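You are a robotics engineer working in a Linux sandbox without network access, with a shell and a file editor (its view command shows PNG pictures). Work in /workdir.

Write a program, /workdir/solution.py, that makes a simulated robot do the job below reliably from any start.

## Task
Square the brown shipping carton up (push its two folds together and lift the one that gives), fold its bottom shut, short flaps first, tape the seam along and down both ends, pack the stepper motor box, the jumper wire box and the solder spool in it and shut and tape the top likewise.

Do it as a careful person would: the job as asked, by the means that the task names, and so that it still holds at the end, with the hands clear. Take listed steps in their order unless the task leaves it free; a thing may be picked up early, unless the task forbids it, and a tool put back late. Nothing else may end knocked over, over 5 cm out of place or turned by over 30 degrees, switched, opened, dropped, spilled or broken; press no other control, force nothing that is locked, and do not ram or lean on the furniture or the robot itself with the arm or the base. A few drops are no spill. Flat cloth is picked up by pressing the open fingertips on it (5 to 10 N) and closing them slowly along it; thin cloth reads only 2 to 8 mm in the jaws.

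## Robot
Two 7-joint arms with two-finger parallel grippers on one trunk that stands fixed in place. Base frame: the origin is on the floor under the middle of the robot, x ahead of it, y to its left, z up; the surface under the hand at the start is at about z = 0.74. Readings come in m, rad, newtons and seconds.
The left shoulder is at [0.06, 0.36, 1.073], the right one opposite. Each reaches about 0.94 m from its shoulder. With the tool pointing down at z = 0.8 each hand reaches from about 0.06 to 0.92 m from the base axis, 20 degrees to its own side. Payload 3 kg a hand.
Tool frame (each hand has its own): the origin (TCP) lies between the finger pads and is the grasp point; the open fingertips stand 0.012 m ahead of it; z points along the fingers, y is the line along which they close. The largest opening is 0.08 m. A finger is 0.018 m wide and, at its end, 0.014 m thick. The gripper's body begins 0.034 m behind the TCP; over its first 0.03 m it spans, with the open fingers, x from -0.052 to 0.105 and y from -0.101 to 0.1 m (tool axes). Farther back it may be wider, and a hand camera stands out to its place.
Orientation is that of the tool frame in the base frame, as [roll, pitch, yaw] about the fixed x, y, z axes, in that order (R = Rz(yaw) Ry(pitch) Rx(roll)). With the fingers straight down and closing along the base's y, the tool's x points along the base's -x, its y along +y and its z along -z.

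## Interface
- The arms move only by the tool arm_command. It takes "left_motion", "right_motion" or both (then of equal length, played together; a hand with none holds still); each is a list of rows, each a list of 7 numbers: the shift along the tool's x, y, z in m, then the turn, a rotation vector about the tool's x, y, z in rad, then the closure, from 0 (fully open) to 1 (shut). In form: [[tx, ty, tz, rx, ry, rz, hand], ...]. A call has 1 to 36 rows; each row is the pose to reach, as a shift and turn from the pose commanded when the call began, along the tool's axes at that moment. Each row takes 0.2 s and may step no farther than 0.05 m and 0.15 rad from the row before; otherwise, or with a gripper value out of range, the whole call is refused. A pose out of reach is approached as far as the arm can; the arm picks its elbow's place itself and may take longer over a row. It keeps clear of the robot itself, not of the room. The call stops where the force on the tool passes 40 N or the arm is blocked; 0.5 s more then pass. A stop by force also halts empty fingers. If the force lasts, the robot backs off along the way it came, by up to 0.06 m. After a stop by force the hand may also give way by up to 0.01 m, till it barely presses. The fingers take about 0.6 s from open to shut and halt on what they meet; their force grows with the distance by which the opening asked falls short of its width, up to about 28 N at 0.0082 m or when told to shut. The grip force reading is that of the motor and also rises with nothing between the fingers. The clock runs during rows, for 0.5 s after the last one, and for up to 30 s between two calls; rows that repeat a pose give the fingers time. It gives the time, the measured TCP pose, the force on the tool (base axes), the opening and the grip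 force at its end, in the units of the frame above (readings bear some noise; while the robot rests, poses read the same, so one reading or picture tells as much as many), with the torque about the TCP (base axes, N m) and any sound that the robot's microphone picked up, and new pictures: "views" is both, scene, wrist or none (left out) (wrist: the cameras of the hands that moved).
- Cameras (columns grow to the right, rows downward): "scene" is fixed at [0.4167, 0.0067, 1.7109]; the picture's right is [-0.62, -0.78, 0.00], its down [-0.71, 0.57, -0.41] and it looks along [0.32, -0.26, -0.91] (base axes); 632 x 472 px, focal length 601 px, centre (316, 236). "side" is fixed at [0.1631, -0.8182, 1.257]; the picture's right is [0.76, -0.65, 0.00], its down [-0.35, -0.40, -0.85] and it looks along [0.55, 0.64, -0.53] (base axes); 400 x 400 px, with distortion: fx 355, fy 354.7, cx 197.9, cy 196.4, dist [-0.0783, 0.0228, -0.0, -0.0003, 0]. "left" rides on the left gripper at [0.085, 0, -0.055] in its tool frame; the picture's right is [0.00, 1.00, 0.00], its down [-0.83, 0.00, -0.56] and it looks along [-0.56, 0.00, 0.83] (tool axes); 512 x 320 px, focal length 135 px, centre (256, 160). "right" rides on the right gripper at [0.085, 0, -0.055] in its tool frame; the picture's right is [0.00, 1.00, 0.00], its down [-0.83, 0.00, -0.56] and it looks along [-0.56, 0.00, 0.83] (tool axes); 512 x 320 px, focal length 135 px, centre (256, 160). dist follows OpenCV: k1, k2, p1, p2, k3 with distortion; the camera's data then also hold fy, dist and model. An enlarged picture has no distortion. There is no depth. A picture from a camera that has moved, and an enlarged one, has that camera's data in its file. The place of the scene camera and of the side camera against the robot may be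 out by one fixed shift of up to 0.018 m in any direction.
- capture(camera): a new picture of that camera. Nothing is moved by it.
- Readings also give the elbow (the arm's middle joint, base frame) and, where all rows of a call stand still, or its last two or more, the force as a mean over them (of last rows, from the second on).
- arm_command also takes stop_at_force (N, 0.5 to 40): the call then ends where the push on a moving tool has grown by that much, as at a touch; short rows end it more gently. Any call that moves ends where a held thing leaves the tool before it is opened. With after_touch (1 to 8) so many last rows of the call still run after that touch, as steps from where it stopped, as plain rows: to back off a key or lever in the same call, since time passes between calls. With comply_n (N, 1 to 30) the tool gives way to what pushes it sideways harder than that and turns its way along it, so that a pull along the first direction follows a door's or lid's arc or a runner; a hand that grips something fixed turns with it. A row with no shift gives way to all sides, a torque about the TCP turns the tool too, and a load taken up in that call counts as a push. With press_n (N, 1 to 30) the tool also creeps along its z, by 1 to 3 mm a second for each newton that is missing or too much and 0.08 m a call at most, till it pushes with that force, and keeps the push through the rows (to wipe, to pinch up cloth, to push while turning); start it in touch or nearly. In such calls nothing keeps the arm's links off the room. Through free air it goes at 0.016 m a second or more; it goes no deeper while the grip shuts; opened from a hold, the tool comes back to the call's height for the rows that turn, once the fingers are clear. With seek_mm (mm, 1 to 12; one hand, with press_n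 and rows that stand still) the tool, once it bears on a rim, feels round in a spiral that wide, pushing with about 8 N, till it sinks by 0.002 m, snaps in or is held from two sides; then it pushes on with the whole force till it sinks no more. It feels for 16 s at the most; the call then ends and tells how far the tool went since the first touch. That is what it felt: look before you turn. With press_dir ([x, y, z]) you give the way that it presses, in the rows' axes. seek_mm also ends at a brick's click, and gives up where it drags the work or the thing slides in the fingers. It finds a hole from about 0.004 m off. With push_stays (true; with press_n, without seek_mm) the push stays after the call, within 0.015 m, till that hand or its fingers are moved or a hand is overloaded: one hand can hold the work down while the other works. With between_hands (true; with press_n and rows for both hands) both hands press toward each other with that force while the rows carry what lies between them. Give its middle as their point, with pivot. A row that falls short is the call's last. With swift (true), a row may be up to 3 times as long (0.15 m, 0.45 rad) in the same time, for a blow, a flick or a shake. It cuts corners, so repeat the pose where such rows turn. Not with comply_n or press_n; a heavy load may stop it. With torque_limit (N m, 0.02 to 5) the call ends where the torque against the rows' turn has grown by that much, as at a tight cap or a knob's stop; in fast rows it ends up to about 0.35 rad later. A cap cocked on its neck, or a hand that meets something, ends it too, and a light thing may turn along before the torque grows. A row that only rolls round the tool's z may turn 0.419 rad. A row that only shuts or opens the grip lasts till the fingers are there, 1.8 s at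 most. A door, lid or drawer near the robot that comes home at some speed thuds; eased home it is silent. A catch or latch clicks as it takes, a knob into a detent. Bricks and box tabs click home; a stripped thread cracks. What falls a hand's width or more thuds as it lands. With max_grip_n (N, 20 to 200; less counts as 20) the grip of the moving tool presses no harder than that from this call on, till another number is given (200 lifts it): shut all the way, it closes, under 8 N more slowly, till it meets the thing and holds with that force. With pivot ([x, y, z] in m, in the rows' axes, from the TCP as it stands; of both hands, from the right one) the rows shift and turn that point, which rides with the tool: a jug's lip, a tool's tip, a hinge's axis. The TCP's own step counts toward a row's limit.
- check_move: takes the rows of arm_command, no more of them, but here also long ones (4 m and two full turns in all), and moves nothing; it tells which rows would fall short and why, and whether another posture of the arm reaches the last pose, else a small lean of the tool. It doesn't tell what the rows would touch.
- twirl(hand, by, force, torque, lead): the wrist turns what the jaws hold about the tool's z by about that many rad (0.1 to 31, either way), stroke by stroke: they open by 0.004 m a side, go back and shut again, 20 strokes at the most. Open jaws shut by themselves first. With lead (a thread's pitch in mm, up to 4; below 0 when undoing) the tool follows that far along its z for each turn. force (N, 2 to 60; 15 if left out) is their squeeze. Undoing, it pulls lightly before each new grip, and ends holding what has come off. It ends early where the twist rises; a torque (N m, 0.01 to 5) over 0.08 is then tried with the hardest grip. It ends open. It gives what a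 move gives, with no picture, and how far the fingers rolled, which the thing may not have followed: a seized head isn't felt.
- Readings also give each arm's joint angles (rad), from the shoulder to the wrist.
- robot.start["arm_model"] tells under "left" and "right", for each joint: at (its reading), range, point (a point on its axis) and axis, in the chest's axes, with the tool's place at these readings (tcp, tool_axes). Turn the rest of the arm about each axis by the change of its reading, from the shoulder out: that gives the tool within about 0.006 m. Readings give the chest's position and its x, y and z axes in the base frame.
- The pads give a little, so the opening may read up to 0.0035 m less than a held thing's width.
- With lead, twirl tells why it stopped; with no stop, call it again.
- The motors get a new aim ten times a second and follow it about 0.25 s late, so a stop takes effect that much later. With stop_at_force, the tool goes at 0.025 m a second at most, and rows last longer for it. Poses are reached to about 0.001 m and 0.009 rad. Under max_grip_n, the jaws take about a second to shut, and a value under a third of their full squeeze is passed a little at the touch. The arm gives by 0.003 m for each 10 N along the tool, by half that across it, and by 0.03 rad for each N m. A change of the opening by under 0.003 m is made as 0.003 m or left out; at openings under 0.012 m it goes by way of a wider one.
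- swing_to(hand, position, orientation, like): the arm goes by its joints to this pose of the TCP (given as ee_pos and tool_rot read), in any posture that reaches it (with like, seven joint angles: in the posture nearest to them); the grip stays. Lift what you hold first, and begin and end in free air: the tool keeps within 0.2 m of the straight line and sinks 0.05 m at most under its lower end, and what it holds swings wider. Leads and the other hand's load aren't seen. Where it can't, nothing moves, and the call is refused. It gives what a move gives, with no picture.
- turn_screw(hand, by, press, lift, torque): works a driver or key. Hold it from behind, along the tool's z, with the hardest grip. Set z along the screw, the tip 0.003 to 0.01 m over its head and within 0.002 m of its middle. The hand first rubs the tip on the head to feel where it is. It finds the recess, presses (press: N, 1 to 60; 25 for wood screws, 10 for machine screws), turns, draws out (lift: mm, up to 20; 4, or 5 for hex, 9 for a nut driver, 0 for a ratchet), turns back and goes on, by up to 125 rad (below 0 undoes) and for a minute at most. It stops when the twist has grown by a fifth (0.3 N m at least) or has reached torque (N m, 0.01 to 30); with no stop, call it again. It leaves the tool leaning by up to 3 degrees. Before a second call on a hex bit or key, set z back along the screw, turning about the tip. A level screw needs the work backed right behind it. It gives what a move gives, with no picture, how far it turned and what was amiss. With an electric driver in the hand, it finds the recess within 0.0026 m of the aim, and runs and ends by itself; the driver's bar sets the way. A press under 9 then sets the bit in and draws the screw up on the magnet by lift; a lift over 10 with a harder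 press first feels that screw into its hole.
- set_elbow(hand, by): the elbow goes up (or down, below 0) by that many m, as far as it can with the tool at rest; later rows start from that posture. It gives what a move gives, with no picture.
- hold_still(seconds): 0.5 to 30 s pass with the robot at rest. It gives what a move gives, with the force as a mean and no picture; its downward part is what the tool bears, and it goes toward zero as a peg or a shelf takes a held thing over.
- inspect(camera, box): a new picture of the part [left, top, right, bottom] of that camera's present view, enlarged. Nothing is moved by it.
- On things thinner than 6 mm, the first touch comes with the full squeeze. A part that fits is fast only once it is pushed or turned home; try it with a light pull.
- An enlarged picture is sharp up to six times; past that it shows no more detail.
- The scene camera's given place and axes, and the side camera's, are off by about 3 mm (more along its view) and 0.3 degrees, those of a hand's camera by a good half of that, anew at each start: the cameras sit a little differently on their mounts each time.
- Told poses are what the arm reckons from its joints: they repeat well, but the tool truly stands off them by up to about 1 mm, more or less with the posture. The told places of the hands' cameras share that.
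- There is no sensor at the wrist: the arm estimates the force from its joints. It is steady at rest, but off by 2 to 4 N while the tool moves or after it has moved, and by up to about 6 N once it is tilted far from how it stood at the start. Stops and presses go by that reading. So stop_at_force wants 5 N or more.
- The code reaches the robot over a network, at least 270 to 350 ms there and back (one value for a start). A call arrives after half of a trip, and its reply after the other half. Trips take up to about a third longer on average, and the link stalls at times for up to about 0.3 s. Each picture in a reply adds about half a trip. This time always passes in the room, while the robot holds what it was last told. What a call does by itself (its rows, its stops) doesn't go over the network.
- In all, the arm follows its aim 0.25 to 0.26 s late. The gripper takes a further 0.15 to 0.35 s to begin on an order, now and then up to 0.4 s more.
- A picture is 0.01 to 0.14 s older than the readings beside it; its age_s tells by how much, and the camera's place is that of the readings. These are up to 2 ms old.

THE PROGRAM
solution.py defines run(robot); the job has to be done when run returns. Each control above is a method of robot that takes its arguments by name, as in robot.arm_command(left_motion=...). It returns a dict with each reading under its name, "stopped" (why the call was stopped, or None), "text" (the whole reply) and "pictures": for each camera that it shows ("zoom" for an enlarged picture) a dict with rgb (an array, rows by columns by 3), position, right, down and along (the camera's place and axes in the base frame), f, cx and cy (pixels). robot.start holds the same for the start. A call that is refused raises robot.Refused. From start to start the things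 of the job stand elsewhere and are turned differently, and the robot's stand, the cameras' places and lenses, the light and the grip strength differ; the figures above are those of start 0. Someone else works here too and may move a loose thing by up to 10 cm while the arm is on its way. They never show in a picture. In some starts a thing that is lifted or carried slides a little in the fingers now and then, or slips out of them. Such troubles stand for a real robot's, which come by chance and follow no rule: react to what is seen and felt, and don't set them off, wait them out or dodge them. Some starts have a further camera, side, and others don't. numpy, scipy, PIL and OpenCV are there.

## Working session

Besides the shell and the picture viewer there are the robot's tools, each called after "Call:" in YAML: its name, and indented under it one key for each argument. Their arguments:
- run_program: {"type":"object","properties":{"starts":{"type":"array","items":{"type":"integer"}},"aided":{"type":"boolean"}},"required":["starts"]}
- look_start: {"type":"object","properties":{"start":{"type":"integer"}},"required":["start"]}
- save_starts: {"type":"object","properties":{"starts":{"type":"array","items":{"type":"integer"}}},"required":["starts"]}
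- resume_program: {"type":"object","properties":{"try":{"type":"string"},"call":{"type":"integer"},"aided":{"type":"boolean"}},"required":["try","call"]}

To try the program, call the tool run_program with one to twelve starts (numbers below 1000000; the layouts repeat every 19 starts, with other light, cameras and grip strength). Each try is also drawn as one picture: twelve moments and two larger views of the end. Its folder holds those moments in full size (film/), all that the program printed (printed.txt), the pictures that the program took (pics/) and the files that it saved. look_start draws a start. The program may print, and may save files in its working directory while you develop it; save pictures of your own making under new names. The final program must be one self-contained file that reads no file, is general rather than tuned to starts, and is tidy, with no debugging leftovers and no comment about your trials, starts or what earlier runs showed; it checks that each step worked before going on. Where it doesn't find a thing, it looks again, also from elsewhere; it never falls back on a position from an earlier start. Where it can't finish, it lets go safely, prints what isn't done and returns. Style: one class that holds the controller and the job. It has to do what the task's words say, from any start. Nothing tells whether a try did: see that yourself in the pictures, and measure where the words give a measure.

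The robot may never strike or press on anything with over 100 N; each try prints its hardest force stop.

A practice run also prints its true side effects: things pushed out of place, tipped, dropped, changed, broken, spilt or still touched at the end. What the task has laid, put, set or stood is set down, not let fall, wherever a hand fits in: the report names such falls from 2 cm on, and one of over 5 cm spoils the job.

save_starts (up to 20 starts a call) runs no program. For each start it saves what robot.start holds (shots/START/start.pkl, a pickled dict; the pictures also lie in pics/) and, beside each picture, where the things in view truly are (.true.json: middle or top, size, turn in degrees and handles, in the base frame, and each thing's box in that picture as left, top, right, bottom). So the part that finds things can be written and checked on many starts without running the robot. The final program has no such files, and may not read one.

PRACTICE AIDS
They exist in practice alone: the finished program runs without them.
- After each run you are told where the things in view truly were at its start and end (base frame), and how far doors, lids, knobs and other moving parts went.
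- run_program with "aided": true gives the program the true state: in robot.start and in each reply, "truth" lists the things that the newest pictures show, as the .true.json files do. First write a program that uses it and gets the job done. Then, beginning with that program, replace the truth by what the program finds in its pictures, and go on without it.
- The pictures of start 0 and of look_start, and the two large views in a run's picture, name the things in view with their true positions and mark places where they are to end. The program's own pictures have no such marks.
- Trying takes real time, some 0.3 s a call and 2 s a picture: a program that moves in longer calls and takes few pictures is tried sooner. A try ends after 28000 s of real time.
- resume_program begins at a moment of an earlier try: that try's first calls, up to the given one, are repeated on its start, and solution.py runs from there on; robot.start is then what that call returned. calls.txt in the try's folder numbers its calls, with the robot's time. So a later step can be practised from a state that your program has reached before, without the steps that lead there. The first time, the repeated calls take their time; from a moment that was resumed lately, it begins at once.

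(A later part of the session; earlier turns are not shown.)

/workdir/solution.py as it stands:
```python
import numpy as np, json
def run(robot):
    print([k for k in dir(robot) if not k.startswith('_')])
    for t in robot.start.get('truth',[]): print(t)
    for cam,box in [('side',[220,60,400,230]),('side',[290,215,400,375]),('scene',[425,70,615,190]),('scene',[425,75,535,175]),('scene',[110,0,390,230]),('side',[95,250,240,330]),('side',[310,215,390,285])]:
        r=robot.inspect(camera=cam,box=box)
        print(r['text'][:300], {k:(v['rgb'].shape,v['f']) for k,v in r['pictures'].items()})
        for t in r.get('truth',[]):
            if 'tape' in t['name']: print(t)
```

Call:
run_program:
  starts: [0]
  aided: true

```text
start 0: the program ran to its end; ended at 3 s after 7 calls; force stops 0; side effects: none; picture: runs/002_start0/film.png
truly, at the start (base frame, m): stepper motor box middle [0.596, -0.104, 0.764], turned 104.0 degrees; brown shipping carton inside top [0.626, -0.296, 0.818], turned -155.0 degrees; jumper wire box middle [0.719, 0.111, 0.755], turned -30.0 degrees; solder spool middle [0.747, -0.013, 0.755], turned 143.0 degrees; brown shipping carton back wall middle [0.508, -0.399, 0.751], turned to 178.0 degrees (shut 90.0, open 0.0); brown shipping carton right wall middle [0.476, -0.414, 0.744], turned to 2.0 degrees (shut 90.0, open 0.0); brown shipping carton right bottom flap middle [0.441, -0.337, 0.744], turned to -0.0 degrees (shut 90.0, open 0.0); brown shipping carton right top flap middle [0.512, -0.491, 0.744], turned to -0.0 degrees (shut 90.0, open 0.0); brown shipping carton back bottom flap middle [0.471, -0.318, 0.751], turned to 0.0 degrees (shut 90.0, open 0.0); brown shipping carton back top flap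 middle [0.545, -0.48, 0.751], turned to 0.0 degrees (shut 90.0, open 0.0); purple resistor block middle [0.662, 0.368, 0.765], turned -90.0 degrees; brown shipping carton front bottom flap middle [0.607, -0.256, 0.742], turned to 0.0 degrees (shut 90.0, open 0.0); brown shipping carton front top flap middle [0.681, -0.417, 0.742], turned to 0.0 degrees (shut 90.0, open 0.0); brown shipping carton left wall middle [0.676, -0.322, 0.748], turned to 2.0 degrees (shut 90.0, open 0.0); brown shipping carton left bottom flap middle [0.641, -0.245, 0.748], turned to 0.0 degrees (shut 90.0, open 0.0); brown shipping carton left top flap middle [0.712, -0.399, 0.748], turned to 0.0 degrees (shut 90.0, open 0.0)
truly, at the end (base frame, m): stepper motor box middle [0.596, -0.104, 0.764], turned 104.0 degrees; brown shipping carton inside top [0.626, -0.296, 0.818], turned -155.0 degrees; jumper wire box middle [0.719, 0.111, 0.755], turned -30.0 degrees; solder spool middle [0.747, -0.013, 0.755], turned 143.0 degrees; brown shipping carton back wall middle [0.508, -0.399, 0.751], turned to 178.0 degrees (shut 90.0, open 0.0); brown shipping carton right wall middle [0.476, -0.414, 0.744], turned to 2.0 degrees (shut 90.0, open 0.0); brown shipping carton right bottom flap middle [0.441, -0.337, 0.744], turned to -0.0 degrees (shut 90.0, open 0.0); brown shipping carton right top flap middle [0.512, -0.491, 0.744], turned to -0.0 degrees (shut 90.0, open 0.0); brown shipping carton back bottom flap middle [0.471, -0.318, 0.751], turned to 0.0 degrees (shut 90.0, open 0.0); brown shipping carton back top flap middle [0.545, -0.48, 0.751], turned to 0.0 degrees (shut 90.0, open 0.0); purple resistor block middle [0.662, 0.368, 0.765], turned -90.0 degrees; brown shipping carton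 front bottom flap middle [0.607, -0.256, 0.742], turned to 0.0 degrees (shut 90.0, open 0.0); brown shipping carton front top flap middle [0.681, -0.417, 0.742], turned to 0.0 degrees (shut 90.0, open 0.0); brown shipping carton left wall middle [0.676, -0.322, 0.748], turned to 2.0 degrees (shut 90.0, open 0.0); brown shipping carton left bottom flap middle [0.641, -0.245, 0.748], turned to 0.0 degrees (shut 90.0, open 0.0); brown shipping carton left top flap middle [0.712, -0.399, 0.748], turned to 0.0 degrees (shut 90.0, open 0.0)
truly, parts that move: brown shipping carton back wall turns from 90 (shut) to 0 (open) degrees: 178 at the start, 178 to 178 on the way, 178 at the end; brown shipping carton right wall turns from 90 (shut) to 0 (open) degrees: 2 at the start, 2 to 2 on the way, 2 at the end; brown shipping carton right bottom flap turns from 90 (shut) to 0 (open) degrees: -0 at the start, -0 to -0 on the way, -0 at the end; brown shipping carton right top flap turns from 90 (shut) to 0 (open) degrees: -0 at the start, -0 to -0 on the way, -0 at the end; brown shipping carton back bottom flap turns from 90 (shut) to 0 (open) degrees: 0 at the start, 0 to 0 on the way, 0 at the end; brown shipping carton back top flap turns from 90 (shut) to 0 (open) degrees: 0 at the start, 0 to 0 on the way, 0 at the end; brown shipping carton front bottom flap turns from 90 (shut) to 0 (open) degrees: 0 at the start, 0 to 0 on the way, 0 at the end; brown shipping carton front top flap turns from 90 (shut) to 0 (open) degrees: 0 at the start, 0 to 0 on the way, 0 at the end
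, 0.744], 'handles': [[0.524, -0.518, 0.744]], 'moves': 'turns', 'axis': [-0.91, -0.42, 0.03], 'pivot': [0.496, -0.456, 0.744], 'now': -0.0, 'shut_open': [90.0, 0.0]}
{'name': 'brown shipping carton back bottom flap', 'centre': [0.471, -0.318, 0.751], 'handles': [[0.426, -0.306, 0.751]], 'moves': 'turns', 'axis': [-0.91, -0.42, 0.0], 'pivot': [0.487, -0.353, 0.751], 'now': 0.0, 'shut_open': [90.0, 0.0]}
{'name': 'brown shipping carton back top flap', 'centre': [0.545, -0.48, 0.751], 'handles': [[0.558, -0.507, 0.751]], 'moves': 'turns', 'axis': [0.91, 0.42, 0.0], 'pivot': [0.529, -0.445, 0.751], 'now': 0.0, 'shut_open': [90.0, 0.0]}
{'name': 'purple resistor block', 'centre': [0.662, 0.368, 0.765], 'size': [0.018, 0.032, 0.041], 'yaw': -90.0, 'tilt': 0, 'foot_top_z': [0.745, 0.786]}
{'name': 'brown shipping carton front bottom flap', 'centre': [0.607, -0.256, 0.742], 'handles': [[0.627, -0.214, 0.742]], 'moves': 'turns', 'axis': [0.91, 0.42, 0.0], 'pivot': [0.623, -0.29, 0.742], 'now': 0.0, 'shut_open': [90.0, 0.0]}
{'name': 'brown shipping carton front top flap', 'centre': [0.681, -0.417, 0.742], 'handles': [[0.694, -0.444, 0.742]], 'moves': 'turns', 'axis': [-0.91, -0.42, 0.0], 'pivot': [0.665, -0.382, 0.742], 'now': 0.0, 'shut_open': [90.0, 0.0]}
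{'name': 'brown shipping carton left wall', 'centre': [0.676, -0.322, 0.748], 'moves': 'turns', 'axis': [-0.42, 0.91, 0.0], 'pivot': [0.608, -0.353, 0.749], 'now': 2.0, 'shut_open': [90.0, 0.0]}
{'name': 'brown shipping carton left bottom flap', 'centre': [0.641, -0.245, 0.748], 'handles': [[0.606, -0.228, 0.749]], 'moves': 'turns', 'axis': [-0.91, -0.42, 0.03], 'pivot': [0.657, -0.279, 0.748], 'now': 0.0, 'shut_open': [90.0, 0.0]}
{'name': 'brown shipping carton left top flap', 'centre': [0.712, -0.399, 0.748], 'handles': [[0.724, -0.426, 0.748]], 'moves': 'turns', 'axis': [0.91, 0.42, -0.03], 'pivot': [0.696, -0.364, 0.748], 'now': 0.0, 'shut_open': [90.0, 0.0]}
2.14 times; it has an f, cx and cy of its own {'zoom': ((400, 400, 3), 758.9)}
2.39 times; it has an f, cx and cy of its own {'zoom': ((400, 400, 3), 847.1)}
3.33 times; it has an f, cx and cy of its own {'zoom': ((472, 632, 3), 2000.5)}
4.72 times; it has an f, cx and cy of its own {'zoom': ((472, 632, 3), 2838.7)}
2.05 times; it has an f, cx and cy of its own {'zoom': ((472, 632, 3), 1234.2)}
2.72 times; it has an f, cx and cy of its own {'zoom': ((400, 400, 3), 964.1)}
4.74 times; it has an f, cx and cy of its own {'zoom': ((400, 400, 3), 1683.7)}
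```

```bash
cd /workdir; ls -R runs | head -60; head -1 runs/002_start0/printed.txt; cat runs/002_start0/calls.txt; cat > tmp/mont.py <<'E'
import sys
from PIL import Image
# usage: mont.py out cols scale files...
out,cols,sc=sys.argv[1],int(sys.argv[2]),float(sys.argv[3])
ims=[Image.open(f).convert('RGB') for f in sys.argv[4:]]
ims=[i.resize((int(i.width*sc),int(i.height*sc)),Image.LANCZOS) for i in ims]
w=max(i.width for i in ims);h=max(i.height for i in ims)
W=Image.new('RGB',(w*cols,h*((len(ims)+cols-1)//cols)))
for k,i in enumerate(ims): W.paste(i,((k%cols)*w,(k//cols)*h))
W.save(out)
E
python3 tmp/mont.py tmp/g.png 3 1 runs/002_start0/pics/*zoom*.png
```

```text
runs:
002_start0

runs/002_start0:
calls.txt
film
film.png
pics
printed.txt
solution.py

runs/002_start0/film:
00_0s.png
01_0s.png
02_0s.png
03_0s.png
04_0s.png
05_0s.png
06_3s.png
07_3s.png
08_3s.png
09_3s.png
10_3s.png
11_3s.png

runs/002_start0/pics:
000_left.json
000_left.png
000_right.json
000_right.png
000_scene.json
000_scene.png
000_side.json
000_side.png
001_zoom.json
001_zoom.png
002_zoom.json
002_zoom.png
003_zoom.json
003_zoom.png
004_zoom.json
004_zoom.png
005_zoom.json
005_zoom.png
006_zoom.json
006_zoom.png
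007_zoom.json
007_zoom.png
['Refused', 'start']
1 0.2 s inspect
2 0.7 s inspect
3 1.2 s inspect
4 1.6 s inspect
5 2.1 s inspect
6 2.5 s inspect
7 3.0 s inspect
```

View /workdir/tmp/g.png

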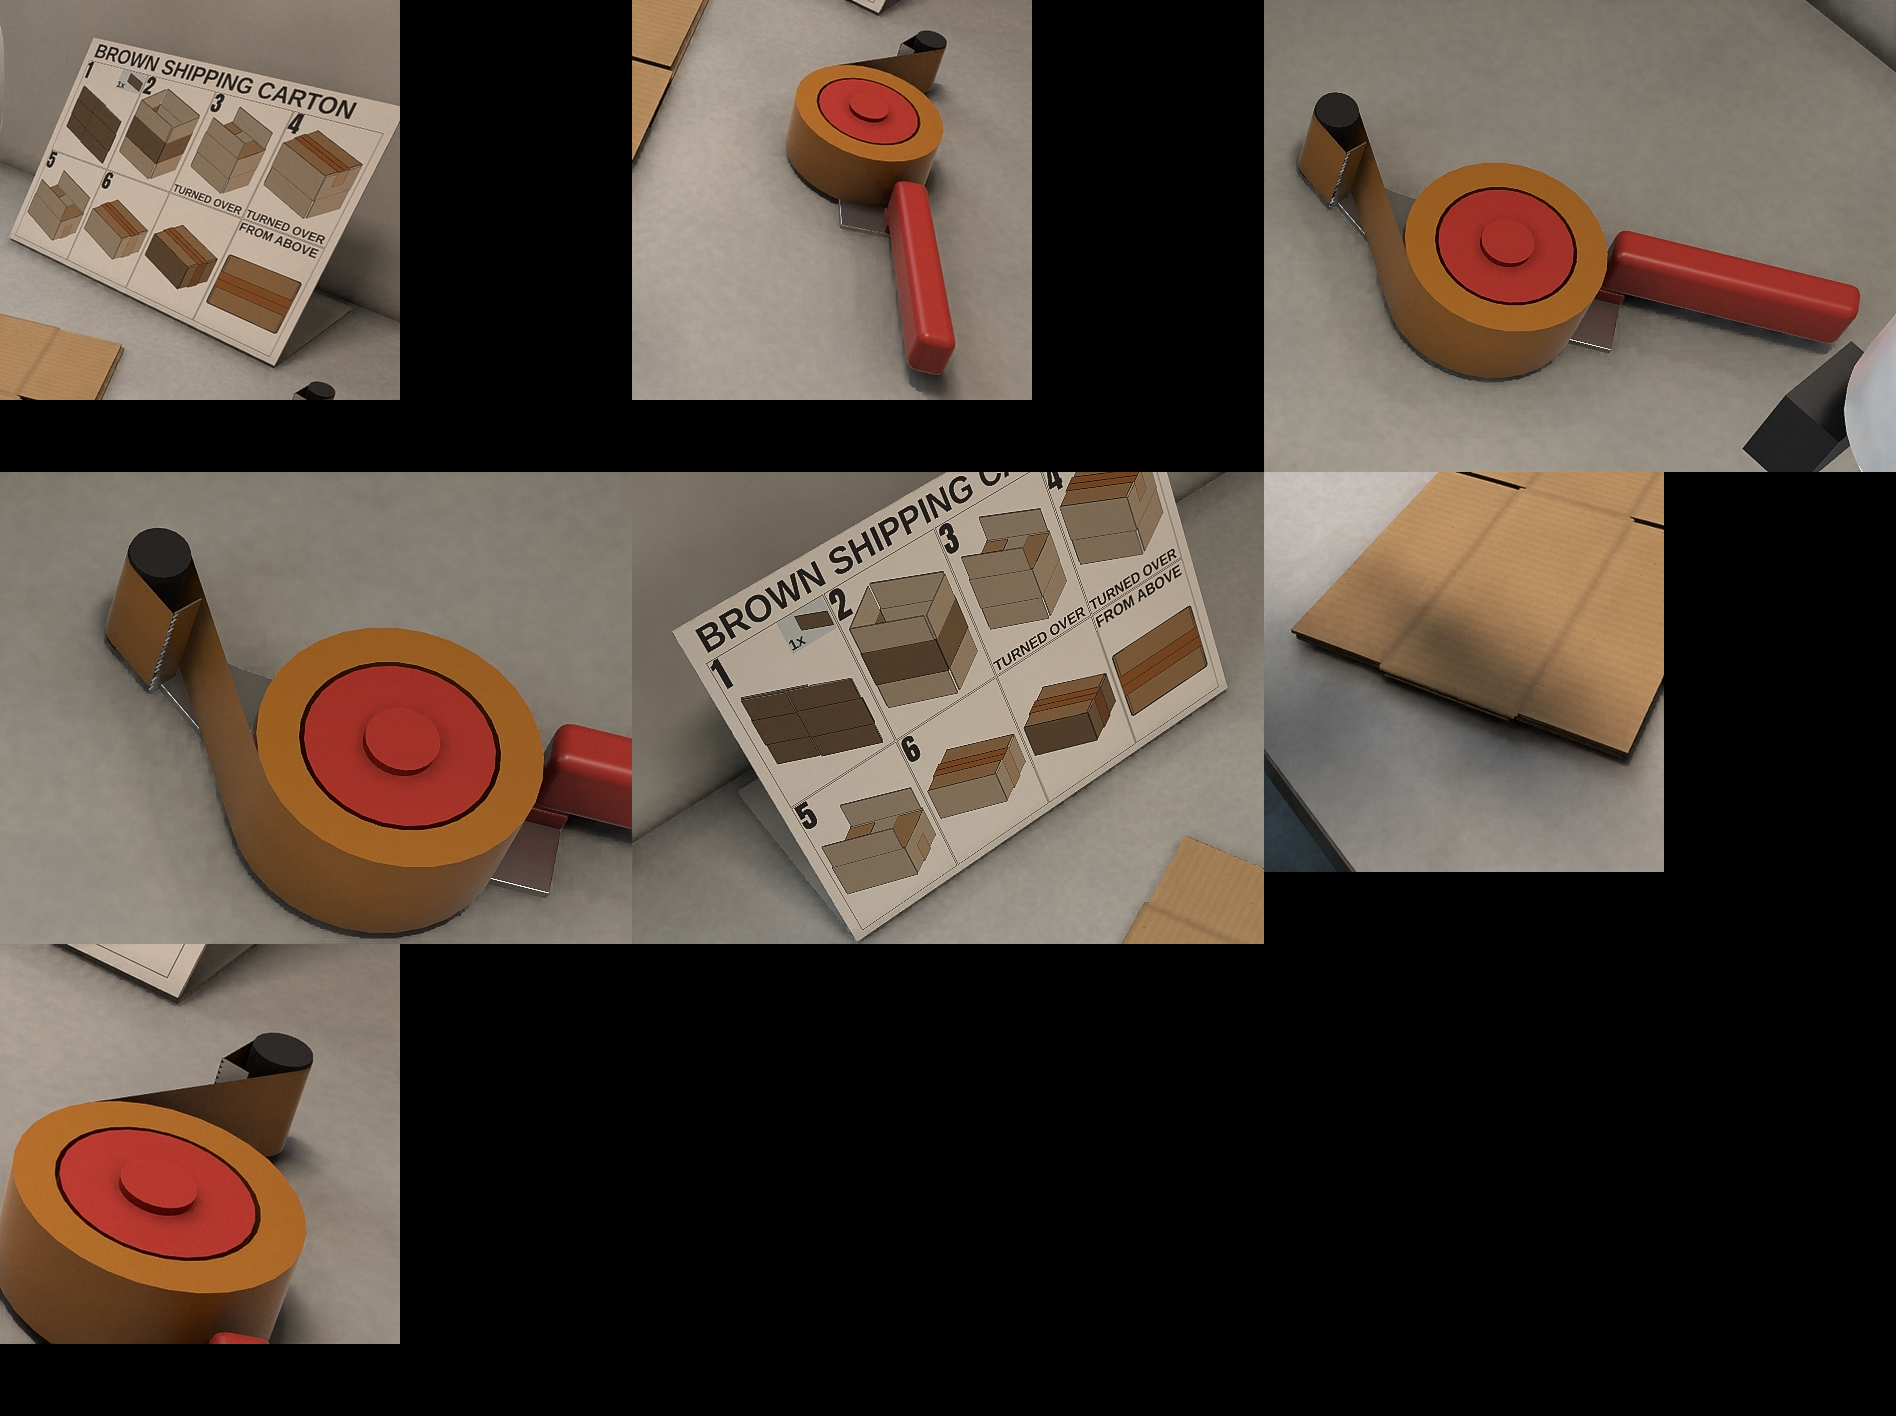

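```bash
mkdir -p /workdir/dev; cd /workdir; cat > dev/lib.py <<'E'
import numpy as np, json, time
from scipy.spatial.transform import Rotation as Rot
A=np.array
rad=np.radians
def unit(v):
    v=A(v,float); return v/np.linalg.norm(v)
def rot(axis,deg): return Rot.from_rotvec(unit(axis)*rad(deg)).as_matrix()
X,Y,Z=np.eye(3)
DOWN=np.diag([-1.,1,-1])
def down(yaw): return rot(Z,yaw)@DOWN
def frame(z,x):
    z=unit(z); x=unit(A(x,float)-z*np.dot(x,z)); return np.c_[x,np.cross(z,x),z]
LOG=open('log.txt','w')
def log(*a):
    print(*a,file=LOG,flush=True)
np.set_printoptions(precision=4,suppress=True,linewidth=200)
class Bot:
    def __init__(s,robot,grip=None):
        s.r=robot; s.o=robot.start; s.cmd={}; s.g={}; s.T={}; s.n=0
        for h in('left','right'):
            s.sync(h); s.g[h]=1.0 if s.o[h+'_grasp_force']>5 else float(np.clip(1-s.o[h+'_finger_gap']/0.08,0,1))
        s.note(s.o)
    def pose(s,h): return A(s.o[h+'_ee_pos']),Rot.from_euler('xyz',s.o[h+'_tool_rot']).as_matrix()
    def sync(s,h): s.cmd[h]=s.pose(h)
    def note(s,o):
        for t in o.get('truth',[]) or []: s.T[t['name'].replace('brown shipping carton','c')]=dict(t,n=s.n)
    def call(s,name,**k):
        s.n+=1
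        o=getattr(s.r,name)(**k); 
        if o.get('pictures'): s.note(o)
        if 'left_ee_pos' in o: s.o=o
        return o
    def rep(s,tag,hs):
        o=s.o
        extra=[l for l in o['text'].split('\n') if not l.startswith(('time_s','left_','right_','chest'))]
        for h in hs:
            p,R=s.pose(h); e=p-s.cmd[h][0]; er=np.degrees(Rot.from_matrix(R@s.cmd[h][1].T).magnitude())
            log(f"#{s.n} t{o['time_s']:.0f} {tag} {h[0]} p{p} e{np.round(e*1000,1)} er{er:.1f} F{o[h+'_force']} M{o[h+'_wrist_torque']} gap{o[h+'_finger_gap']} g{o[h+'_grasp_force']} q{np.round(o[h+'_joint angles'],2)}")
        if o['stopped'] or extra: log('    !!',o['stopped'],extra)
    def go(s,left=None,right=None,v=0.2,w=0.7,tag='',**kw):
        """each: list of (p,R,grip) waypoints, None entries keep"""
        P={h:(q if isinstance(q,list) else [q]) for h,q in(('left',left),('right',right)) if q is not None}
        n=max(len(q) for q in P.values()); cur={h:(*s.cmd[h],s.g[h]) for h in P}; rows={h:[] for h in P}
        for i in range(n):
            nxt={};k=1
            for h in P:
                q=tuple(P[h][min(i,len(P[h])-1)])+(None,None)
                nxt[h]=tuple(c if a is None else a for a,c in zip(q[:3],cur[h]))
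                d=np.linalg.norm(A(nxt[h][0])-cur[h][0]); a=Rot.from_matrix(cur[h][1].T@nxt[h][1]).magnitude()
                k=max(k,int(np.ceil(d/min(v*.2,.049)-1e-6)),int(np.ceil(a/min(w*.2,.148)-1e-6)))
            for h in P:
                rv=Rot.from_matrix(cur[h][1].T@nxt[h][1]).as_rotvec()
                for j in range(1,k+1):
                    rows[h].append((A(cur[h][0])+(A(nxt[h][0])-cur[h][0])*j/k,cur[h][1]@Rot.from_rotvec(rv*j/k).as_matrix(),nxt[h][2]))
            cur=nxt
        N=len(next(iter(rows.values())))
        for a in range(0,N,36):
            m={}
            for h in P:
                p0,R0=s.cmd[h]
                m[h+'_motion']=[[*map(float,R0.T@(p-p0)),*map(float,Rot.from_matrix(R0.T@R).as_rotvec()),float(g)] for p,R,g in rows[h][a:a+36]]
            o=s.call('arm_command',**m,**kw)
            for h in P:
                p,R,g=rows[h][a:a+36][-1]; s.cmd[h]=(p,R); s.g[h]=g
            s.rep(tag,P)
            for h in P:
                if o['stopped'] or 'press_n' in kw or 'comply_n' in kw or np.linalg.norm(s.pose(h)[0]-s.cmd[h][0])>0.015: s.sync(h)
            if o['stopped']: break
        return o
    def by(s,h,d,**k): return s.go(**{h:(s.cmd[h][0]+A(d),)},**k)
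    def grip(s,h,g,**k): return s.go(**{h:[(None,None,g)]*2},tag='grip',**k)
    def swing(s,h,p,R,like=None):
        k={} if like is None else {'like':[float(x) for x in like]}
        o=s.call('swing_to',hand=h,position=[float(x) for x in p],orientation=[float(x) for x in Rot.from_matrix(R).as_euler('xyz')],**k)
        s.cmd[h]=(A(p,float),R); s.rep('swing',[h])
        if o['stopped']: s.sync(h)
    def look(s,*cams,tag=''):
        n0=s.n+1
        for c in cams: o=s.call('capture',camera=c)
        log('   LOOK',s.n,tag,' '.join(''.join(w[0] for w in k.split()[1:])+':%.0f'%t['now'] for k,t in sorted(s.T.items()) if 'now' in t and t['n']>=n0),
            *[f"{k}:{t.get('centre',t.get('top'))} y{t.get('yaw')} t{t.get('tilt')}" for k,t in s.T.items() if t['n']>=n0 and (k in('c','c inside') or 'tape' in k)])
        return o
    def zoom(s,cam,p,size):
        c=s.r.start['pictures'].get(cam) if cam in('scene','side') else None
        if c is None:
            if not hasattr(s,'cams'): s.cams={}
            if cam not in s.cams or cam in('left','right'): s.cams[cam]=s.call('capture',camera=cam)['pictures'][cam]
            c=s.cams[cam]
        d=A(p)-c['position']; z=d@c['along']; u=c['cx']+c['f']*(d@c['right'])/z; v=c['cy']+c['f']*(d@c['down'])/z; r=c['f']*size/z/2
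        H,W=c['rgb'].shape[:2]
        return s.call('inspect',camera=cam,box=[int(max(0,u-r)),int(max(0,v-r)),int(min(W,u+r)),int(min(H,v+r))])
E
cat > dev/mk.sh <<'E'
#!/bin/bash
cat /workdir/dev/lib.py "$@" > /workdir/solution.py; python3 -m py_compile /workdir/solution.py
E
chmod +x dev/mk.sh
cat > dev/e1.py <<'E'
def run(robot):
    b=Bot(robot)
    t=b.T['c back wall']; a=A(t['pivot']); u=A(b.T['c left wall']['pivot'])-a; u[2]=0; u=unit(u); a[2]=0.74
    yaw=np.degrees(np.arctan2(u[1],u[0]))
    B=a+0.37*u
    RL=frame(-Z,u); RR=frame(-Z,-u)
    g=0.5
    b.go(left=(B+u*0.03+Z*0.1,RL,g),right=(a-u*0.03+Z*0.1,RR,g))
    for h in('left','right'):
        b.by(h,-Z*0.075)
        b.by(h,-Z*0.02,v=0.01,stop_at_force=6,tag='table')
        b.by(h,Z*0.003)
    b.zoom('side',a,0.12)
    b.go(left=(A([*(B+u*0.010)[:2],b.cmd['left'][0][2]]),),v=0.05)
    b.by('right',u*0.04,v=0.01,stop_at_force=8,tag='push')
    b.look('side','scene')
    p0=b.cmd['right'][0]
    for ang in (4,7,10,15,20,30,40,50):
        t=rad(ang)
        b.go(right=(p0+u*0.15*(1-np.cos(t))+Z*0.15*(np.sin(t)-0.035),),v=0.03,tag=f'a{ang}')
        b.look('side')
    b.look('right')
E
dev/mk.sh dev/e1.py
```

```text
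(no output)
```

Call:
run_program:
  starts: [2]
  aided: true

```text
start 2: the program ran to its end; ended at 36 s after 29 calls; force stops 1, the hardest at 44 N; side effects: none; picture: runs/003_start2/film.png
truly, at the start (base frame, m): brown shipping carton middle [0.562, -0.084, 0.742], turned -93.0 degrees; stepper motor box middle [0.848, -0.01, 0.764], turned 120.0 degrees; brown shipping carton inside top [0.518, -0.081, 0.818], turned -93.0 degrees; jumper wire box middle [0.636, 0.107, 0.755], turned 81.0 degrees; solder spool middle [0.813, 0.095, 0.755], turned 72.0 degrees; brown shipping carton back wall middle [0.553, -0.233, 0.751], turned to 178.0 degrees (shut 90.0, open 0.0); brown shipping carton right wall middle [0.551, -0.269, 0.744], turned to 2.0 degrees (shut 90.0, open 0.0); brown shipping carton back top flap middle [0.642, -0.238, 0.751], turned to 0.0 degrees (shut 90.0, open 0.0); brown shipping carton back bottom flap middle [0.465, -0.228, 0.751], turned to 0.0 degrees (shut 90.0, open 0.0); brown shipping carton right bottom flap middle [0.467, -0.264, 0.744], turned to -0.0 degrees (shut 90.0, open 0.0); purple resistor block middle [0.712, 0.418, 0.765], turned -90.0 degrees; brown shipping carton front top flap middle [0.651, -0.089, 0.742], turned to 0.0 degrees (shut 90.0, open 0.0); brown shipping carton left wall middle [0.564, -0.049, 0.748], turned to 2.0 degrees (shut 90.0, open 0.0); brown shipping carton front bottom flap middle [0.473, -0.079, 0.742], turned to 0.0 degrees (shut 90.0, open 0.0); brown shipping carton left top flap middle [0.649, -0.053, 0.748], turned to 0.0 degrees (shut 90.0, open 0.0); blue resistor block middle [0.782, 0.418, 0.765], turned -90.0 degrees
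truly, at the end (base frame, m): brown shipping carton middle [0.566, -0.065, 0.742], turned -94.0 degrees; stepper motor box middle [0.848, -0.01, 0.764], turned 120.0 degrees; brown shipping carton inside top [0.521, -0.062, 0.819], turned -94.0 degrees; jumper wire box middle [0.636, 0.107, 0.755], turned 81.0 degrees; solder spool middle [0.813, 0.095, 0.755], turned 72.0 degrees; brown shipping carton left wall middle [0.568, -0.03, 0.748], turned to 2.0 degrees (shut 90.0, open 0.0); brown shipping carton left top flap middle [0.653, -0.035, 0.748], turned to 0.2 degrees (shut 90.0, open 0.0); brown shipping carton left bottom flap middle [0.483, -0.025, 0.748], turned to 0.2 degrees (shut 90.0, open 0.0); brown shipping carton right wall middle [0.554, -0.25, 0.744], turned to 2.0 degrees (shut 90.0, open 0.0); brown shipping carton front top flap middle [0.655, -0.071, 0.742], turned to -0.0 degrees (shut 90.0, open 0.0); brown shipping carton front bottom flap middle [0.477, -0.06, 0.742], turned to -0.0 degrees (shut 90.0, open 0.0); brown shipping carton back wall middle [0.557, -0.215, 0.751], turned to 178.0 degrees (shut 90.0, open 0.0); brown shipping carton right top flap middle [0.639, -0.255, 0.744], turned to -0.0 degrees (shut 90.0, open 0.0); brown shipping carton right bottom flap middle [0.47, -0.245, 0.744], turned to -0.0 degrees (shut 90.0, open 0.0); brown shipping carton back top flap middle [0.645, -0.22, 0.751], turned to 0.4 degrees (shut 90.0, open 0.0); brown shipping carton back bottom flap middle [0.468, -0.209, 0.751], turned to 0.4 degrees (shut 90.0, open 0.0)
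truly, parts that move: brown shipping carton back wall turns from 90 (shut) to 0 (open) degrees: 178 at the start, 178 to 178 on the way, 178 at the end; brown shipping carton right wall turns from 90 (shut) to 0 (open) degrees: 2 at the start, 2 to 2 on the way, 2 at the end; brown shipping carton back top flap turns from 90 (shut) to 0 (open) degrees: 0 at the start, 0 to 0.4 on the way, 0.4 at the end; brown shipping carton back bottom flap turns from 90 (shut) to 0 (open) degrees: 0 at the start, 0 to 0.4 on the way, 0.4 at the end; brown shipping carton right bottom flap turns from 90 (shut) to 0 (open) degrees: -0 at the start, -0 to -0 on the way, -0 at the end; brown shipping carton front top flap turns from 90 (shut) to 0 (open) degrees: 0 at the start, 0 to 0 on the way, -0 at the end; brown shipping carton left wall turns from 90 (shut) to 0 (open) degrees: 2 at the start, 2 to 2.1 on the way, 2 at the end; brown shipping carton front bottom flap turns from 90 (shut) to 0 (open) degrees: 0 at the start, 0 to 0 on the way, -0 at the end
```

```bash
cd /workdir; d=$(ls -d runs/* | tail -1); ls $d $d/pics | tr '\n' ' '; cat $d/log.txt
```

```text
runs/003_start2: calls.txt film film.png log.txt pics printed.txt solution.py  runs/003_start2/pics: 000_left.json 000_left.png 000_right.json 000_right.png 000_scene.json 000_scene.png 000_side.json 000_side.png 010_zoom.json 010_zoom.png 014_side.json 014_side.png 015_scene.json 015_scene.png 017_side.json 017_side.png 019_side.json 019_side.png 021_side.json 021_side.png 024_side.json 024_side.png 026_side.json 026_side.png 028_side.json 028_side.png 031_side.json 031_side.png 033_side.json 033_side.png 034_right.json 034_right.png #1 t3  l p[0.5702 0.056  0.8402] e[-0.5 -0.3  0.2] er0.3 F[-0.3, 1.3, -0.7] M[-0.28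, 0.13, 0.01] gap0.04 g0.1 q[ 0.22  0.5   0.32  2.05 -0.27  0.62 -0.91]
#1 t3  r p[ 0.5454 -0.3726  0.8399] e[ 0.2  0.3 -0.1] er0.3 F[2.1, 0.4, 0.0] M[-0.02, 0.02, -0.07] gap0.04 g0.2 q[-0.06  0.25  0.03  2.44 -0.02  0.44 -1.53]
    !! None ["left joints allow a turn about the tool's z of: [3.142, -3.84]", "right joints allow a turn about the tool's z of: [4.363, -2.793]"]
#2 t4  l p[0.5705 0.056  0.7658] e[-0.2 -0.3  0.8] er0.3 F[-0.3, 0.8, 0.7] M[-0.25, 0.08, 0.0] gap0.04 g0.1 q[ 0.26  0.67  0.26  2.01 -0.34  0.5  -0.87]
    !! None ["left joints allow a turn about the tool's z of: [3.142, -3.84]"]
#3 t7 table l p[0.5707 0.0562 0.7521] e[-0.  -0.1  7.1] er0.2 F[-0.6, -0.4, -0.7] M[-0.19, -0.06, 0.05] gap0.04 g0.1 q[ 0.27  0.7   0.25  2.   -0.35  0.48 -0.86]
    !! stopped in row 9 (left hand): the force on the tool changed by as much as was asked; the commanded pose now lies on the row's line, as far along as the tool got ["left joints allow a turn about the tool's z of: [3.142, -3.84]", "stopped in row 9 (left hand): the force on the tool changed by as much as was asked; the commanded pose now lies on the row's line, as far along as the tool got"]
#4 t8  l p[0.5705 0.0561 0.7547] e[-0.2 -0.1 -0.4] er0.1 F[-0.5, 0.0, -1.2] M[-0.23, 0.07, -0.02] gap0.04 g0.0 q[ 0.27  0.7   0.25  2.   -0.35  0.49 -0.86]
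    !! None ["left joints allow a turn about the tool's z of: [3.142, -3.84]"]
#5 t9  r p[ 0.5451 -0.3732  0.7652] e[-0.1 -0.3  0.2] er0.1 F[2.4, -0.1, 0.5] M[-0.02, 0.14, 0.02] gap0.04 g0.1 q[-0.05  0.46  0.02  2.41 -0.04  0.28 -1.51]
    !! None ["right joints allow a turn about the tool's z of: [4.363, -2.967]"]
#6 t12 table r p[ 0.5456 -0.3732  0.7523] e[ 0.4 -0.3  7.3] er0.1 F[1.6, 0.2, 1.2] M[-0.07, -0.05, -0.02] gap0.04 g0.1 q[-0.05  0.5   0.02  2.4  -0.04  0.25 -1.51]
    !! stopped in row 9 (right hand): the force on the tool changed by as much as was asked; the commanded pose now lies on the row's line, as far along as the tool got ["right joints allow a turn about the tool's z of: [4.363, -2.967]", "stopped in row 9 (right hand): the force on the tool changed by as much as was asked; the commanded pose now lies on the row's line, as far along as the tool got"]
#7 t13  r p[ 0.5454 -0.3733  0.7552] e[-0.2 -0.1 -0.1] er0.0 F[1.6, -1.4, 1.7] M[0.26, -0.03, -0.21] gap0.04 g0.1 q[-0.05  0.49  0.02  2.4  -0.04  0.26 -1.51]
    !! None ["right joints allow a turn about the tool's z of: [4.363, -2.967]"]
#9 t15  l p[0.5694 0.0367 0.7551] e[-0.1  0.4  0. ] er0.1 F[-0.2, 0.8, -1.6] M[-0.18, 0.17, -0.15] gap0.04 g0.1 q[ 0.3   0.71  0.25  1.96 -0.35  0.51 -0.83]
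    !! None ["left joints allow a turn about the tool's z of: [3.142, -3.665]"]
#10 t19 push r p[ 0.5466 -0.3474  0.7555] e[ -1.4 -14.1   0.2] er0.1 F[1.6, -0.6, 0.6] M[-0.04, 0.1, -0.07] gap0.04 g0.0 q[-0.    0.49  0.02  2.4  -0.05  0.26 -1.45]
    !! stopped in row 16 (right hand): the force on the tool changed by as much as was asked; the commanded pose now lies on the row's line, as far along as the tool got ["right joints allow a turn about the tool's z of: [4.363, -2.967]", "stopped in row 16 (right hand): the force on the tool changed by as much as was asked; the commanded pose now lies on the row's line, as far along as the tool got"]
   LOOK 12  bbf:0 btf:0 bw:178 fbf:0 ftf:0 lbf:0 ltf:0 lw:2 rbf:-0 c:[0.563, -0.079, 0.742] y-93.0 t0 c inside:[0.518, -0.076, 0.818] y-93.0 tNone red tape gun:[0.693, -0.579, 0.769] y2.0 t0
#13 t21 a4 r p[ 0.5472 -0.3467  0.7605] e[ 0.6  0.3 -0.2] er0.1 F[2.1, -2.7, -0.4] M[0.02, -0.03, -0.1] gap0.04 g0.2 q[-0.    0.48  0.02  2.4  -0.05  0.27 -1.45]
    !! None ["right joints allow a turn about the tool's z of: [4.363, -2.967]"]
   LOOK 14  bbf:0 btf:0 bw:178 fbf:0 ftf:0 lbf:0 ltf:0 lw:2 rbf:-0 c:[0.563, -0.079, 0.743] y-93.0 t1 c inside:[0.519, -0.075, 0.82] y-93.0 tNone red tape gun:[0.693, -0.579, 0.769] y2.0 t0
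#15 t23 a7 r p[ 0.5469 -0.3465  0.7682] e[ 0.2 -0.2 -0.3] er0.2 F[1.1, -3.1, 0.7] M[-0.04, -0.02, -0.02] gap0.04 g0.1 q[-0.    0.45  0.02  2.4  -0.05  0.28 -1.44]
    !! None ["right joints allow a turn about the tool's z of: [4.363, -2.967]"]
   LOOK 16  bbf:0 btf:0 bw:178 fbf:0 ftf:0 lbf:0 ltf:0 lw:2 rbf:-0 c:[0.563, -0.078, 0.745] y-93.0 t2 c inside:[0.519, -0.073, 0.822] y-93.0 tNone red tape gun:[0.693, -0.579, 0.769] y2.0 t0
#17 t24 a10 r p[ 0.5466 -0.3457  0.7758] e[-0.1 -0.6 -0.5] er0.1 F[0.8, -4.3, 0.5] M[0.1, -0.07, -0.06] gap0.04 g0.1 q[-0.    0.43  0.03  2.41 -0.05  0.3  -1.44]
    !! None ["right joints allow a turn about the tool's z of: [4.363, -2.967]"]
   LOOK 18  bbf:0 btf:0 bw:178 fbf:0 ftf:0 lbf:0 ltf:0 lw:2 rbf:-0 c:[0.563, -0.078, 0.748] y-93.0 t3 c inside:[0.519, -0.071, 0.824] y-93.0 tNone red tape gun:[0.693, -0.579, 0.769] y2.0 t0
#19 t26 a15 r p[ 0.547  -0.344   0.7894] e[ 0.1 -1.7  0.3] er0.1 F[1.8, -5.3, -1.3] M[-0.1, 0.0, -0.11] gap0.04 g0.1 q[-0.    0.39  0.03  2.42 -0.05  0.33 -1.44]
    !! None ["right joints allow a turn about the tool's z of: [4.363, -2.967]"]
   LOOK 20  bbf:0 btf:0 bw:178 fbf:0 ftf:0 lbf:0 ltf:0 lw:2 rbf:-0 c:[0.564, -0.077, 0.752] y-93.0 t5 c inside:[0.52, -0.067, 0.828] y-93.0 tNone red tape gun:[0.693, -0.579, 0.769] y2.0 t0
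#21 t28 a20 r p[ 0.5472 -0.3409  0.8017] e[ 0.1 -2.5  0.1] er0.2 F[1.2, -8.5, 1.9] M[-0.11, 0.12, 0.04] gap0.04 g0.0 q[-0.    0.36  0.04  2.42 -0.05  0.36 -1.43]
    !! None ["right joints allow a turn about the tool's z of: [4.363, -2.967]"]
   LOOK 22  bbf:0 btf:0 bw:178 fbf:0 ftf:0 lbf:0 ltf:0 lw:2 rbf:-0 c:[0.564, -0.075, 0.755] y-93.0 t7 c inside:[0.52, -0.063, 0.832] y-93.0 tNone red tape gun:[0.693, -0.579, 0.769] y2.0 t0
#23 t30 a30 r p[ 0.548  -0.3336  0.827 ] e[ 0.2 -6.3  1.8] er0.4 F[1.4, -17.0, 2.7] M[-0.03, 0.05, -0.17] gap0.04 g0.1 q[ 0.01  0.3   0.04  2.43 -0.05  0.42 -1.42]
    !! None ["right joints allow a turn about the tool's z of: [4.189, -2.967]"]
   LOOK 24  bbf:0 btf:0 bw:178 fbf:0 ftf:0 lbf:0 ltf:0 lw:2 rbf:-0 c:[0.565, -0.071, 0.763] y-94.0 t11 c inside:[0.521, -0.054, 0.838] y-94.0 tNone red tape gun:[0.693, -0.579, 0.769] y2.0 t0
#25 t33 a40 r p[ 0.5497 -0.3232  0.8502] e[  1.  -10.8   3.5] er0.5 F[-1.0, -30.6, 8.1] M[-0.15, 0.01, 0.02] gap0.04 g0.1 q[ 0.02  0.24  0.05  2.43 -0.05  0.48 -1.39]
    !! None ["right joints allow a turn about the tool's z of: [4.189, -2.967]"]
   LOOK 26  bbf:0 btf:0 bw:178 fbf:0 ftf:0 lbf:0 ltf:0 lw:2 rbf:-0 rtf:-0 rw:2 c:[0.566, -0.065, 0.77] y-93.0 t15 c inside:[0.522, -0.043, 0.844] y-93.0 tNone
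#27 t35 a50 r p[ 0.5507 -0.3137  0.8631] e[  0.9 -19.8  -2.1] er0.8 F[1.5, 0.4, 0.7] M[-0.01, 0.08, 0.07] gap0.04 g0.0 q[ 0.04  0.21  0.06  2.42 -0.06  0.52 -1.37]
    !! stopped in row 5 (right hand): the force on the tool passed its limit at 44 N (the readings are from after the stop); the commanded pose is now the measured one ["right joints allow a turn about the tool's z of: [4.189, -2.967]", 'stops so far: 1, the hardest at 44 N', 'stopped in row 5 (right hand): the force on the tool passed its limit at 44 N (the readings are from after the stop); the commanded pose is now the measured one']
   LOOK 28  bbf:0 btf:0 bw:178 fbf:-0 ftf:-0 lbf:0 ltf:0 lw:2 rbf:-0 rw:2 c:[0.566, -0.065, 0.742] y-94.0 t0 c inside:[0.521, -0.062, 0.819] y-94.0 tNone red tape gun:[0.693, -0.579, 0.769] y2.0 t0
   LOOK 29  bbf:0 btf:0 bw:178 fbf:-0 ftf:-0 lbf:0 ltf:0 lw:2 rbf:-0 rtf:-0 rw:2 c:[0.566, -0.065, 0.742] y-94.0 t0 c inside:[0.521, -0.062, 0.819] y-94.0 tNone
```

```bash
cd /workdir; d=runs/003_start2/pics; python3 tmp/mont.py tmp/g.png 3 1.3 $d/010_zoom.png $d/024_side.png $d/031_side.png
sed -i "s/if not l.startswith(('time_s','left_','right_','chest'))\]/if not l.startswith(('time_s','left_','right_','chest','left joints','right joints','stops so far'))]/; s/if o\['stopped'\] or extra: log('    !!',o\['stopped'\],extra)/if extra: log('    !!',[e[:110] for e in extra])/" dev/lib.py
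```

```text
(no output)
```

View /workdir/tmp/g.png

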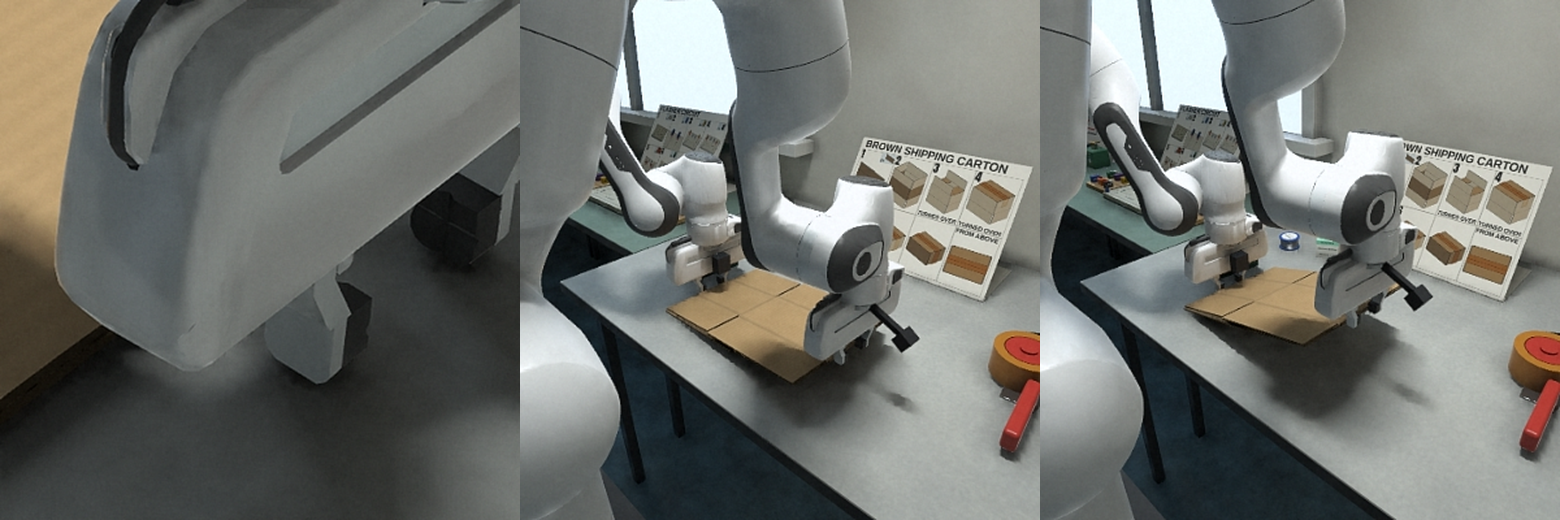

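```bash
cd /workdir; cat > dev/e1.py <<'E'
def run(robot):
    b=Bot(robot)
    u=A([np.cos(rad(86.7)),np.sin(rad(86.7)),0])
    for k in range(12):
        b.by('right',u*0.002,v=0.01,tag='push')
        if abs(b.o['right_force'][1])>26: break
    b.rep('',['left'])
    b.look('side')
    for k in range(10):
        b.by('right',Z*0.002+u*(0.001 if abs(b.o['right_force'][1])<26 else 0),v=0.01,tag='lift')
        b.look('side')
        log(b.T['c back wall']['now'])
E
dev/mk.sh dev/e1.py; sed -n 8,12p runs/003_start2/calls.txt
```

```text
8 13.3 s inspect
9 14.7 s arm_command
10 18.8 s arm_command
11 19.2 s capture
12 19.7 s capture
```

Call:
resume_program:
  try: "003_start2"
  call: 10
  aided: true

```text
start 2: the program ran to its end; ended at 46 s after 32 calls; force stops 0; side effects: spares carton is still touched; spares carton right is still touched; spares carton back is still touched; spares carton left is still touched; picture: runs/004_start2/film.png
truly, at the start (base frame, m): brown shipping carton middle [0.562, -0.084, 0.742], turned -93.0 degrees; stepper motor box middle [0.848, -0.01, 0.764], turned 120.0 degrees; brown shipping carton inside top [0.518, -0.081, 0.818], turned -93.0 degrees; jumper wire box middle [0.636, 0.107, 0.755], turned 81.0 degrees; solder spool middle [0.813, 0.095, 0.755], turned 72.0 degrees; brown shipping carton back wall middle [0.553, -0.233, 0.751], turned to 178.0 degrees (shut 90.0, open 0.0); brown shipping carton right wall middle [0.551, -0.269, 0.744], turned to 2.0 degrees (shut 90.0, open 0.0); brown shipping carton back top flap middle [0.642, -0.238, 0.751], turned to 0.0 degrees (shut 90.0, open 0.0); brown shipping carton back bottom flap middle [0.465, -0.228, 0.751], turned to 0.0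 degrees (shut 90.0, open 0.0); brown shipping carton right bottom flap middle [0.467, -0.264, 0.744], turned to -0.0 degrees (shut 90.0, open 0.0); purple resistor block middle [0.712, 0.418, 0.765], turned -90.0 degrees; brown shipping carton front top flap middle [0.651, -0.089, 0.742], turned to 0.0 degrees (shut 90.0, open 0.0); brown shipping carton left wall middle [0.564, -0.049, 0.748], turned to 2.0 degrees (shut 90.0, open 0.0); brown shipping carton front bottom flap middle [0.473, -0.079, 0.742], turned to 0.0 degrees (shut 90.0, open 0.0); brown shipping carton left top flap middle [0.649, -0.053, 0.748], turned to 0.0 degrees (shut 90.0, open 0.0); blue resistor block middle [0.782, 0.418, 0.765], turned -90.0 degrees
truly, at the end (base frame, m): brown shipping carton middle [0.565, -0.067, 0.742], turned -94.0 degrees; stepper motor box middle [0.848, -0.01, 0.764], turned 120.0 degrees; brown shipping carton inside top [0.521, -0.064, 0.819], turned -94.0 degrees; jumper wire box middle [0.636, 0.107, 0.755], turned 81.0 degrees; solder spool middle [0.813, 0.095, 0.755], turned 72.0 degrees; brown shipping carton left wall middle [0.568, -0.03, 0.758], turned to 9.9 degrees (shut 90.0, open 0.0); brown shipping carton right wall middle [0.553, -0.251, 0.755], turned to 9.9 degrees (shut 90.0, open 0.0); brown shipping carton left top flap middle [0.652, -0.036, 0.758], turned to 0.0 degrees (shut 90.0, open 0.0); brown shipping carton left bottom flap middle [0.483, -0.025, 0.758], turned to 0.0 degrees (shut 90.0, open 0.0); brown shipping carton back wall middle [0.556, -0.214, 0.771], turned to 170.1 degrees (shut 90.0, open 0.0); brown shipping carton right bottom flap middle [0.469, -0.245, 0.755], turned to -0.0 degrees (shut 90.0, open 0.0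); brown shipping carton right top flap middle [0.638, -0.256, 0.755], turned to -0.0 degrees (shut 90.0, open 0.0); brown shipping carton back bottom flap middle [0.467, -0.209, 0.771], turned to 0.0 degrees (shut 90.0, open 0.0); brown shipping carton front top flap middle [0.654, -0.073, 0.742], turned to 0.0 degrees (shut 90.0, open 0.0); brown shipping carton back top flap middle [0.644, -0.22, 0.771], turned to 0.0 degrees (shut 90.0, open 0.0); brown shipping carton front bottom flap middle [0.477, -0.061, 0.742], turned to 0.0 degrees (shut 90.0, open 0.0)
truly, parts that move: brown shipping carton back wall turns from 90 (shut) to 0 (open) degrees: 178 at the start, 170.1 to 178 on the way, 170.1 at the end; brown shipping carton right wall turns from 90 (shut) to 0 (open) degrees: 2 at the start, 2 to 9.9 on the way, 9.9 at the end; brown shipping carton back top flap turns from 90 (shut) to 0 (open) degrees: 0 at the start, 0 to 0 on the way, 0 at the end; brown shipping carton back bottom flap turns from 90 (shut) to 0 (open) degrees: 0 at the start, 0 to 0 on the way, 0 at the end; brown shipping carton right bottom flap turns from 90 (shut) to 0 (open) degrees: -0 at the start, -0 to -0 on the way, -0 at the end; brown shipping carton front top flap turns from 90 (shut) to 0 (open) degrees: 0 at the start, 0 to 0 on the way, 0 at the end; brown shipping carton left wall turns from 90 (shut) to 0 (open) degrees: 2 at the start, 2 to 9.9 on the way, 9.9 at the end; brown shipping carton front bottom flap turns from 90 (shut) to 0 (open) degrees: 0 at the start, 0 to 0 on the way, 0 at the end
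```

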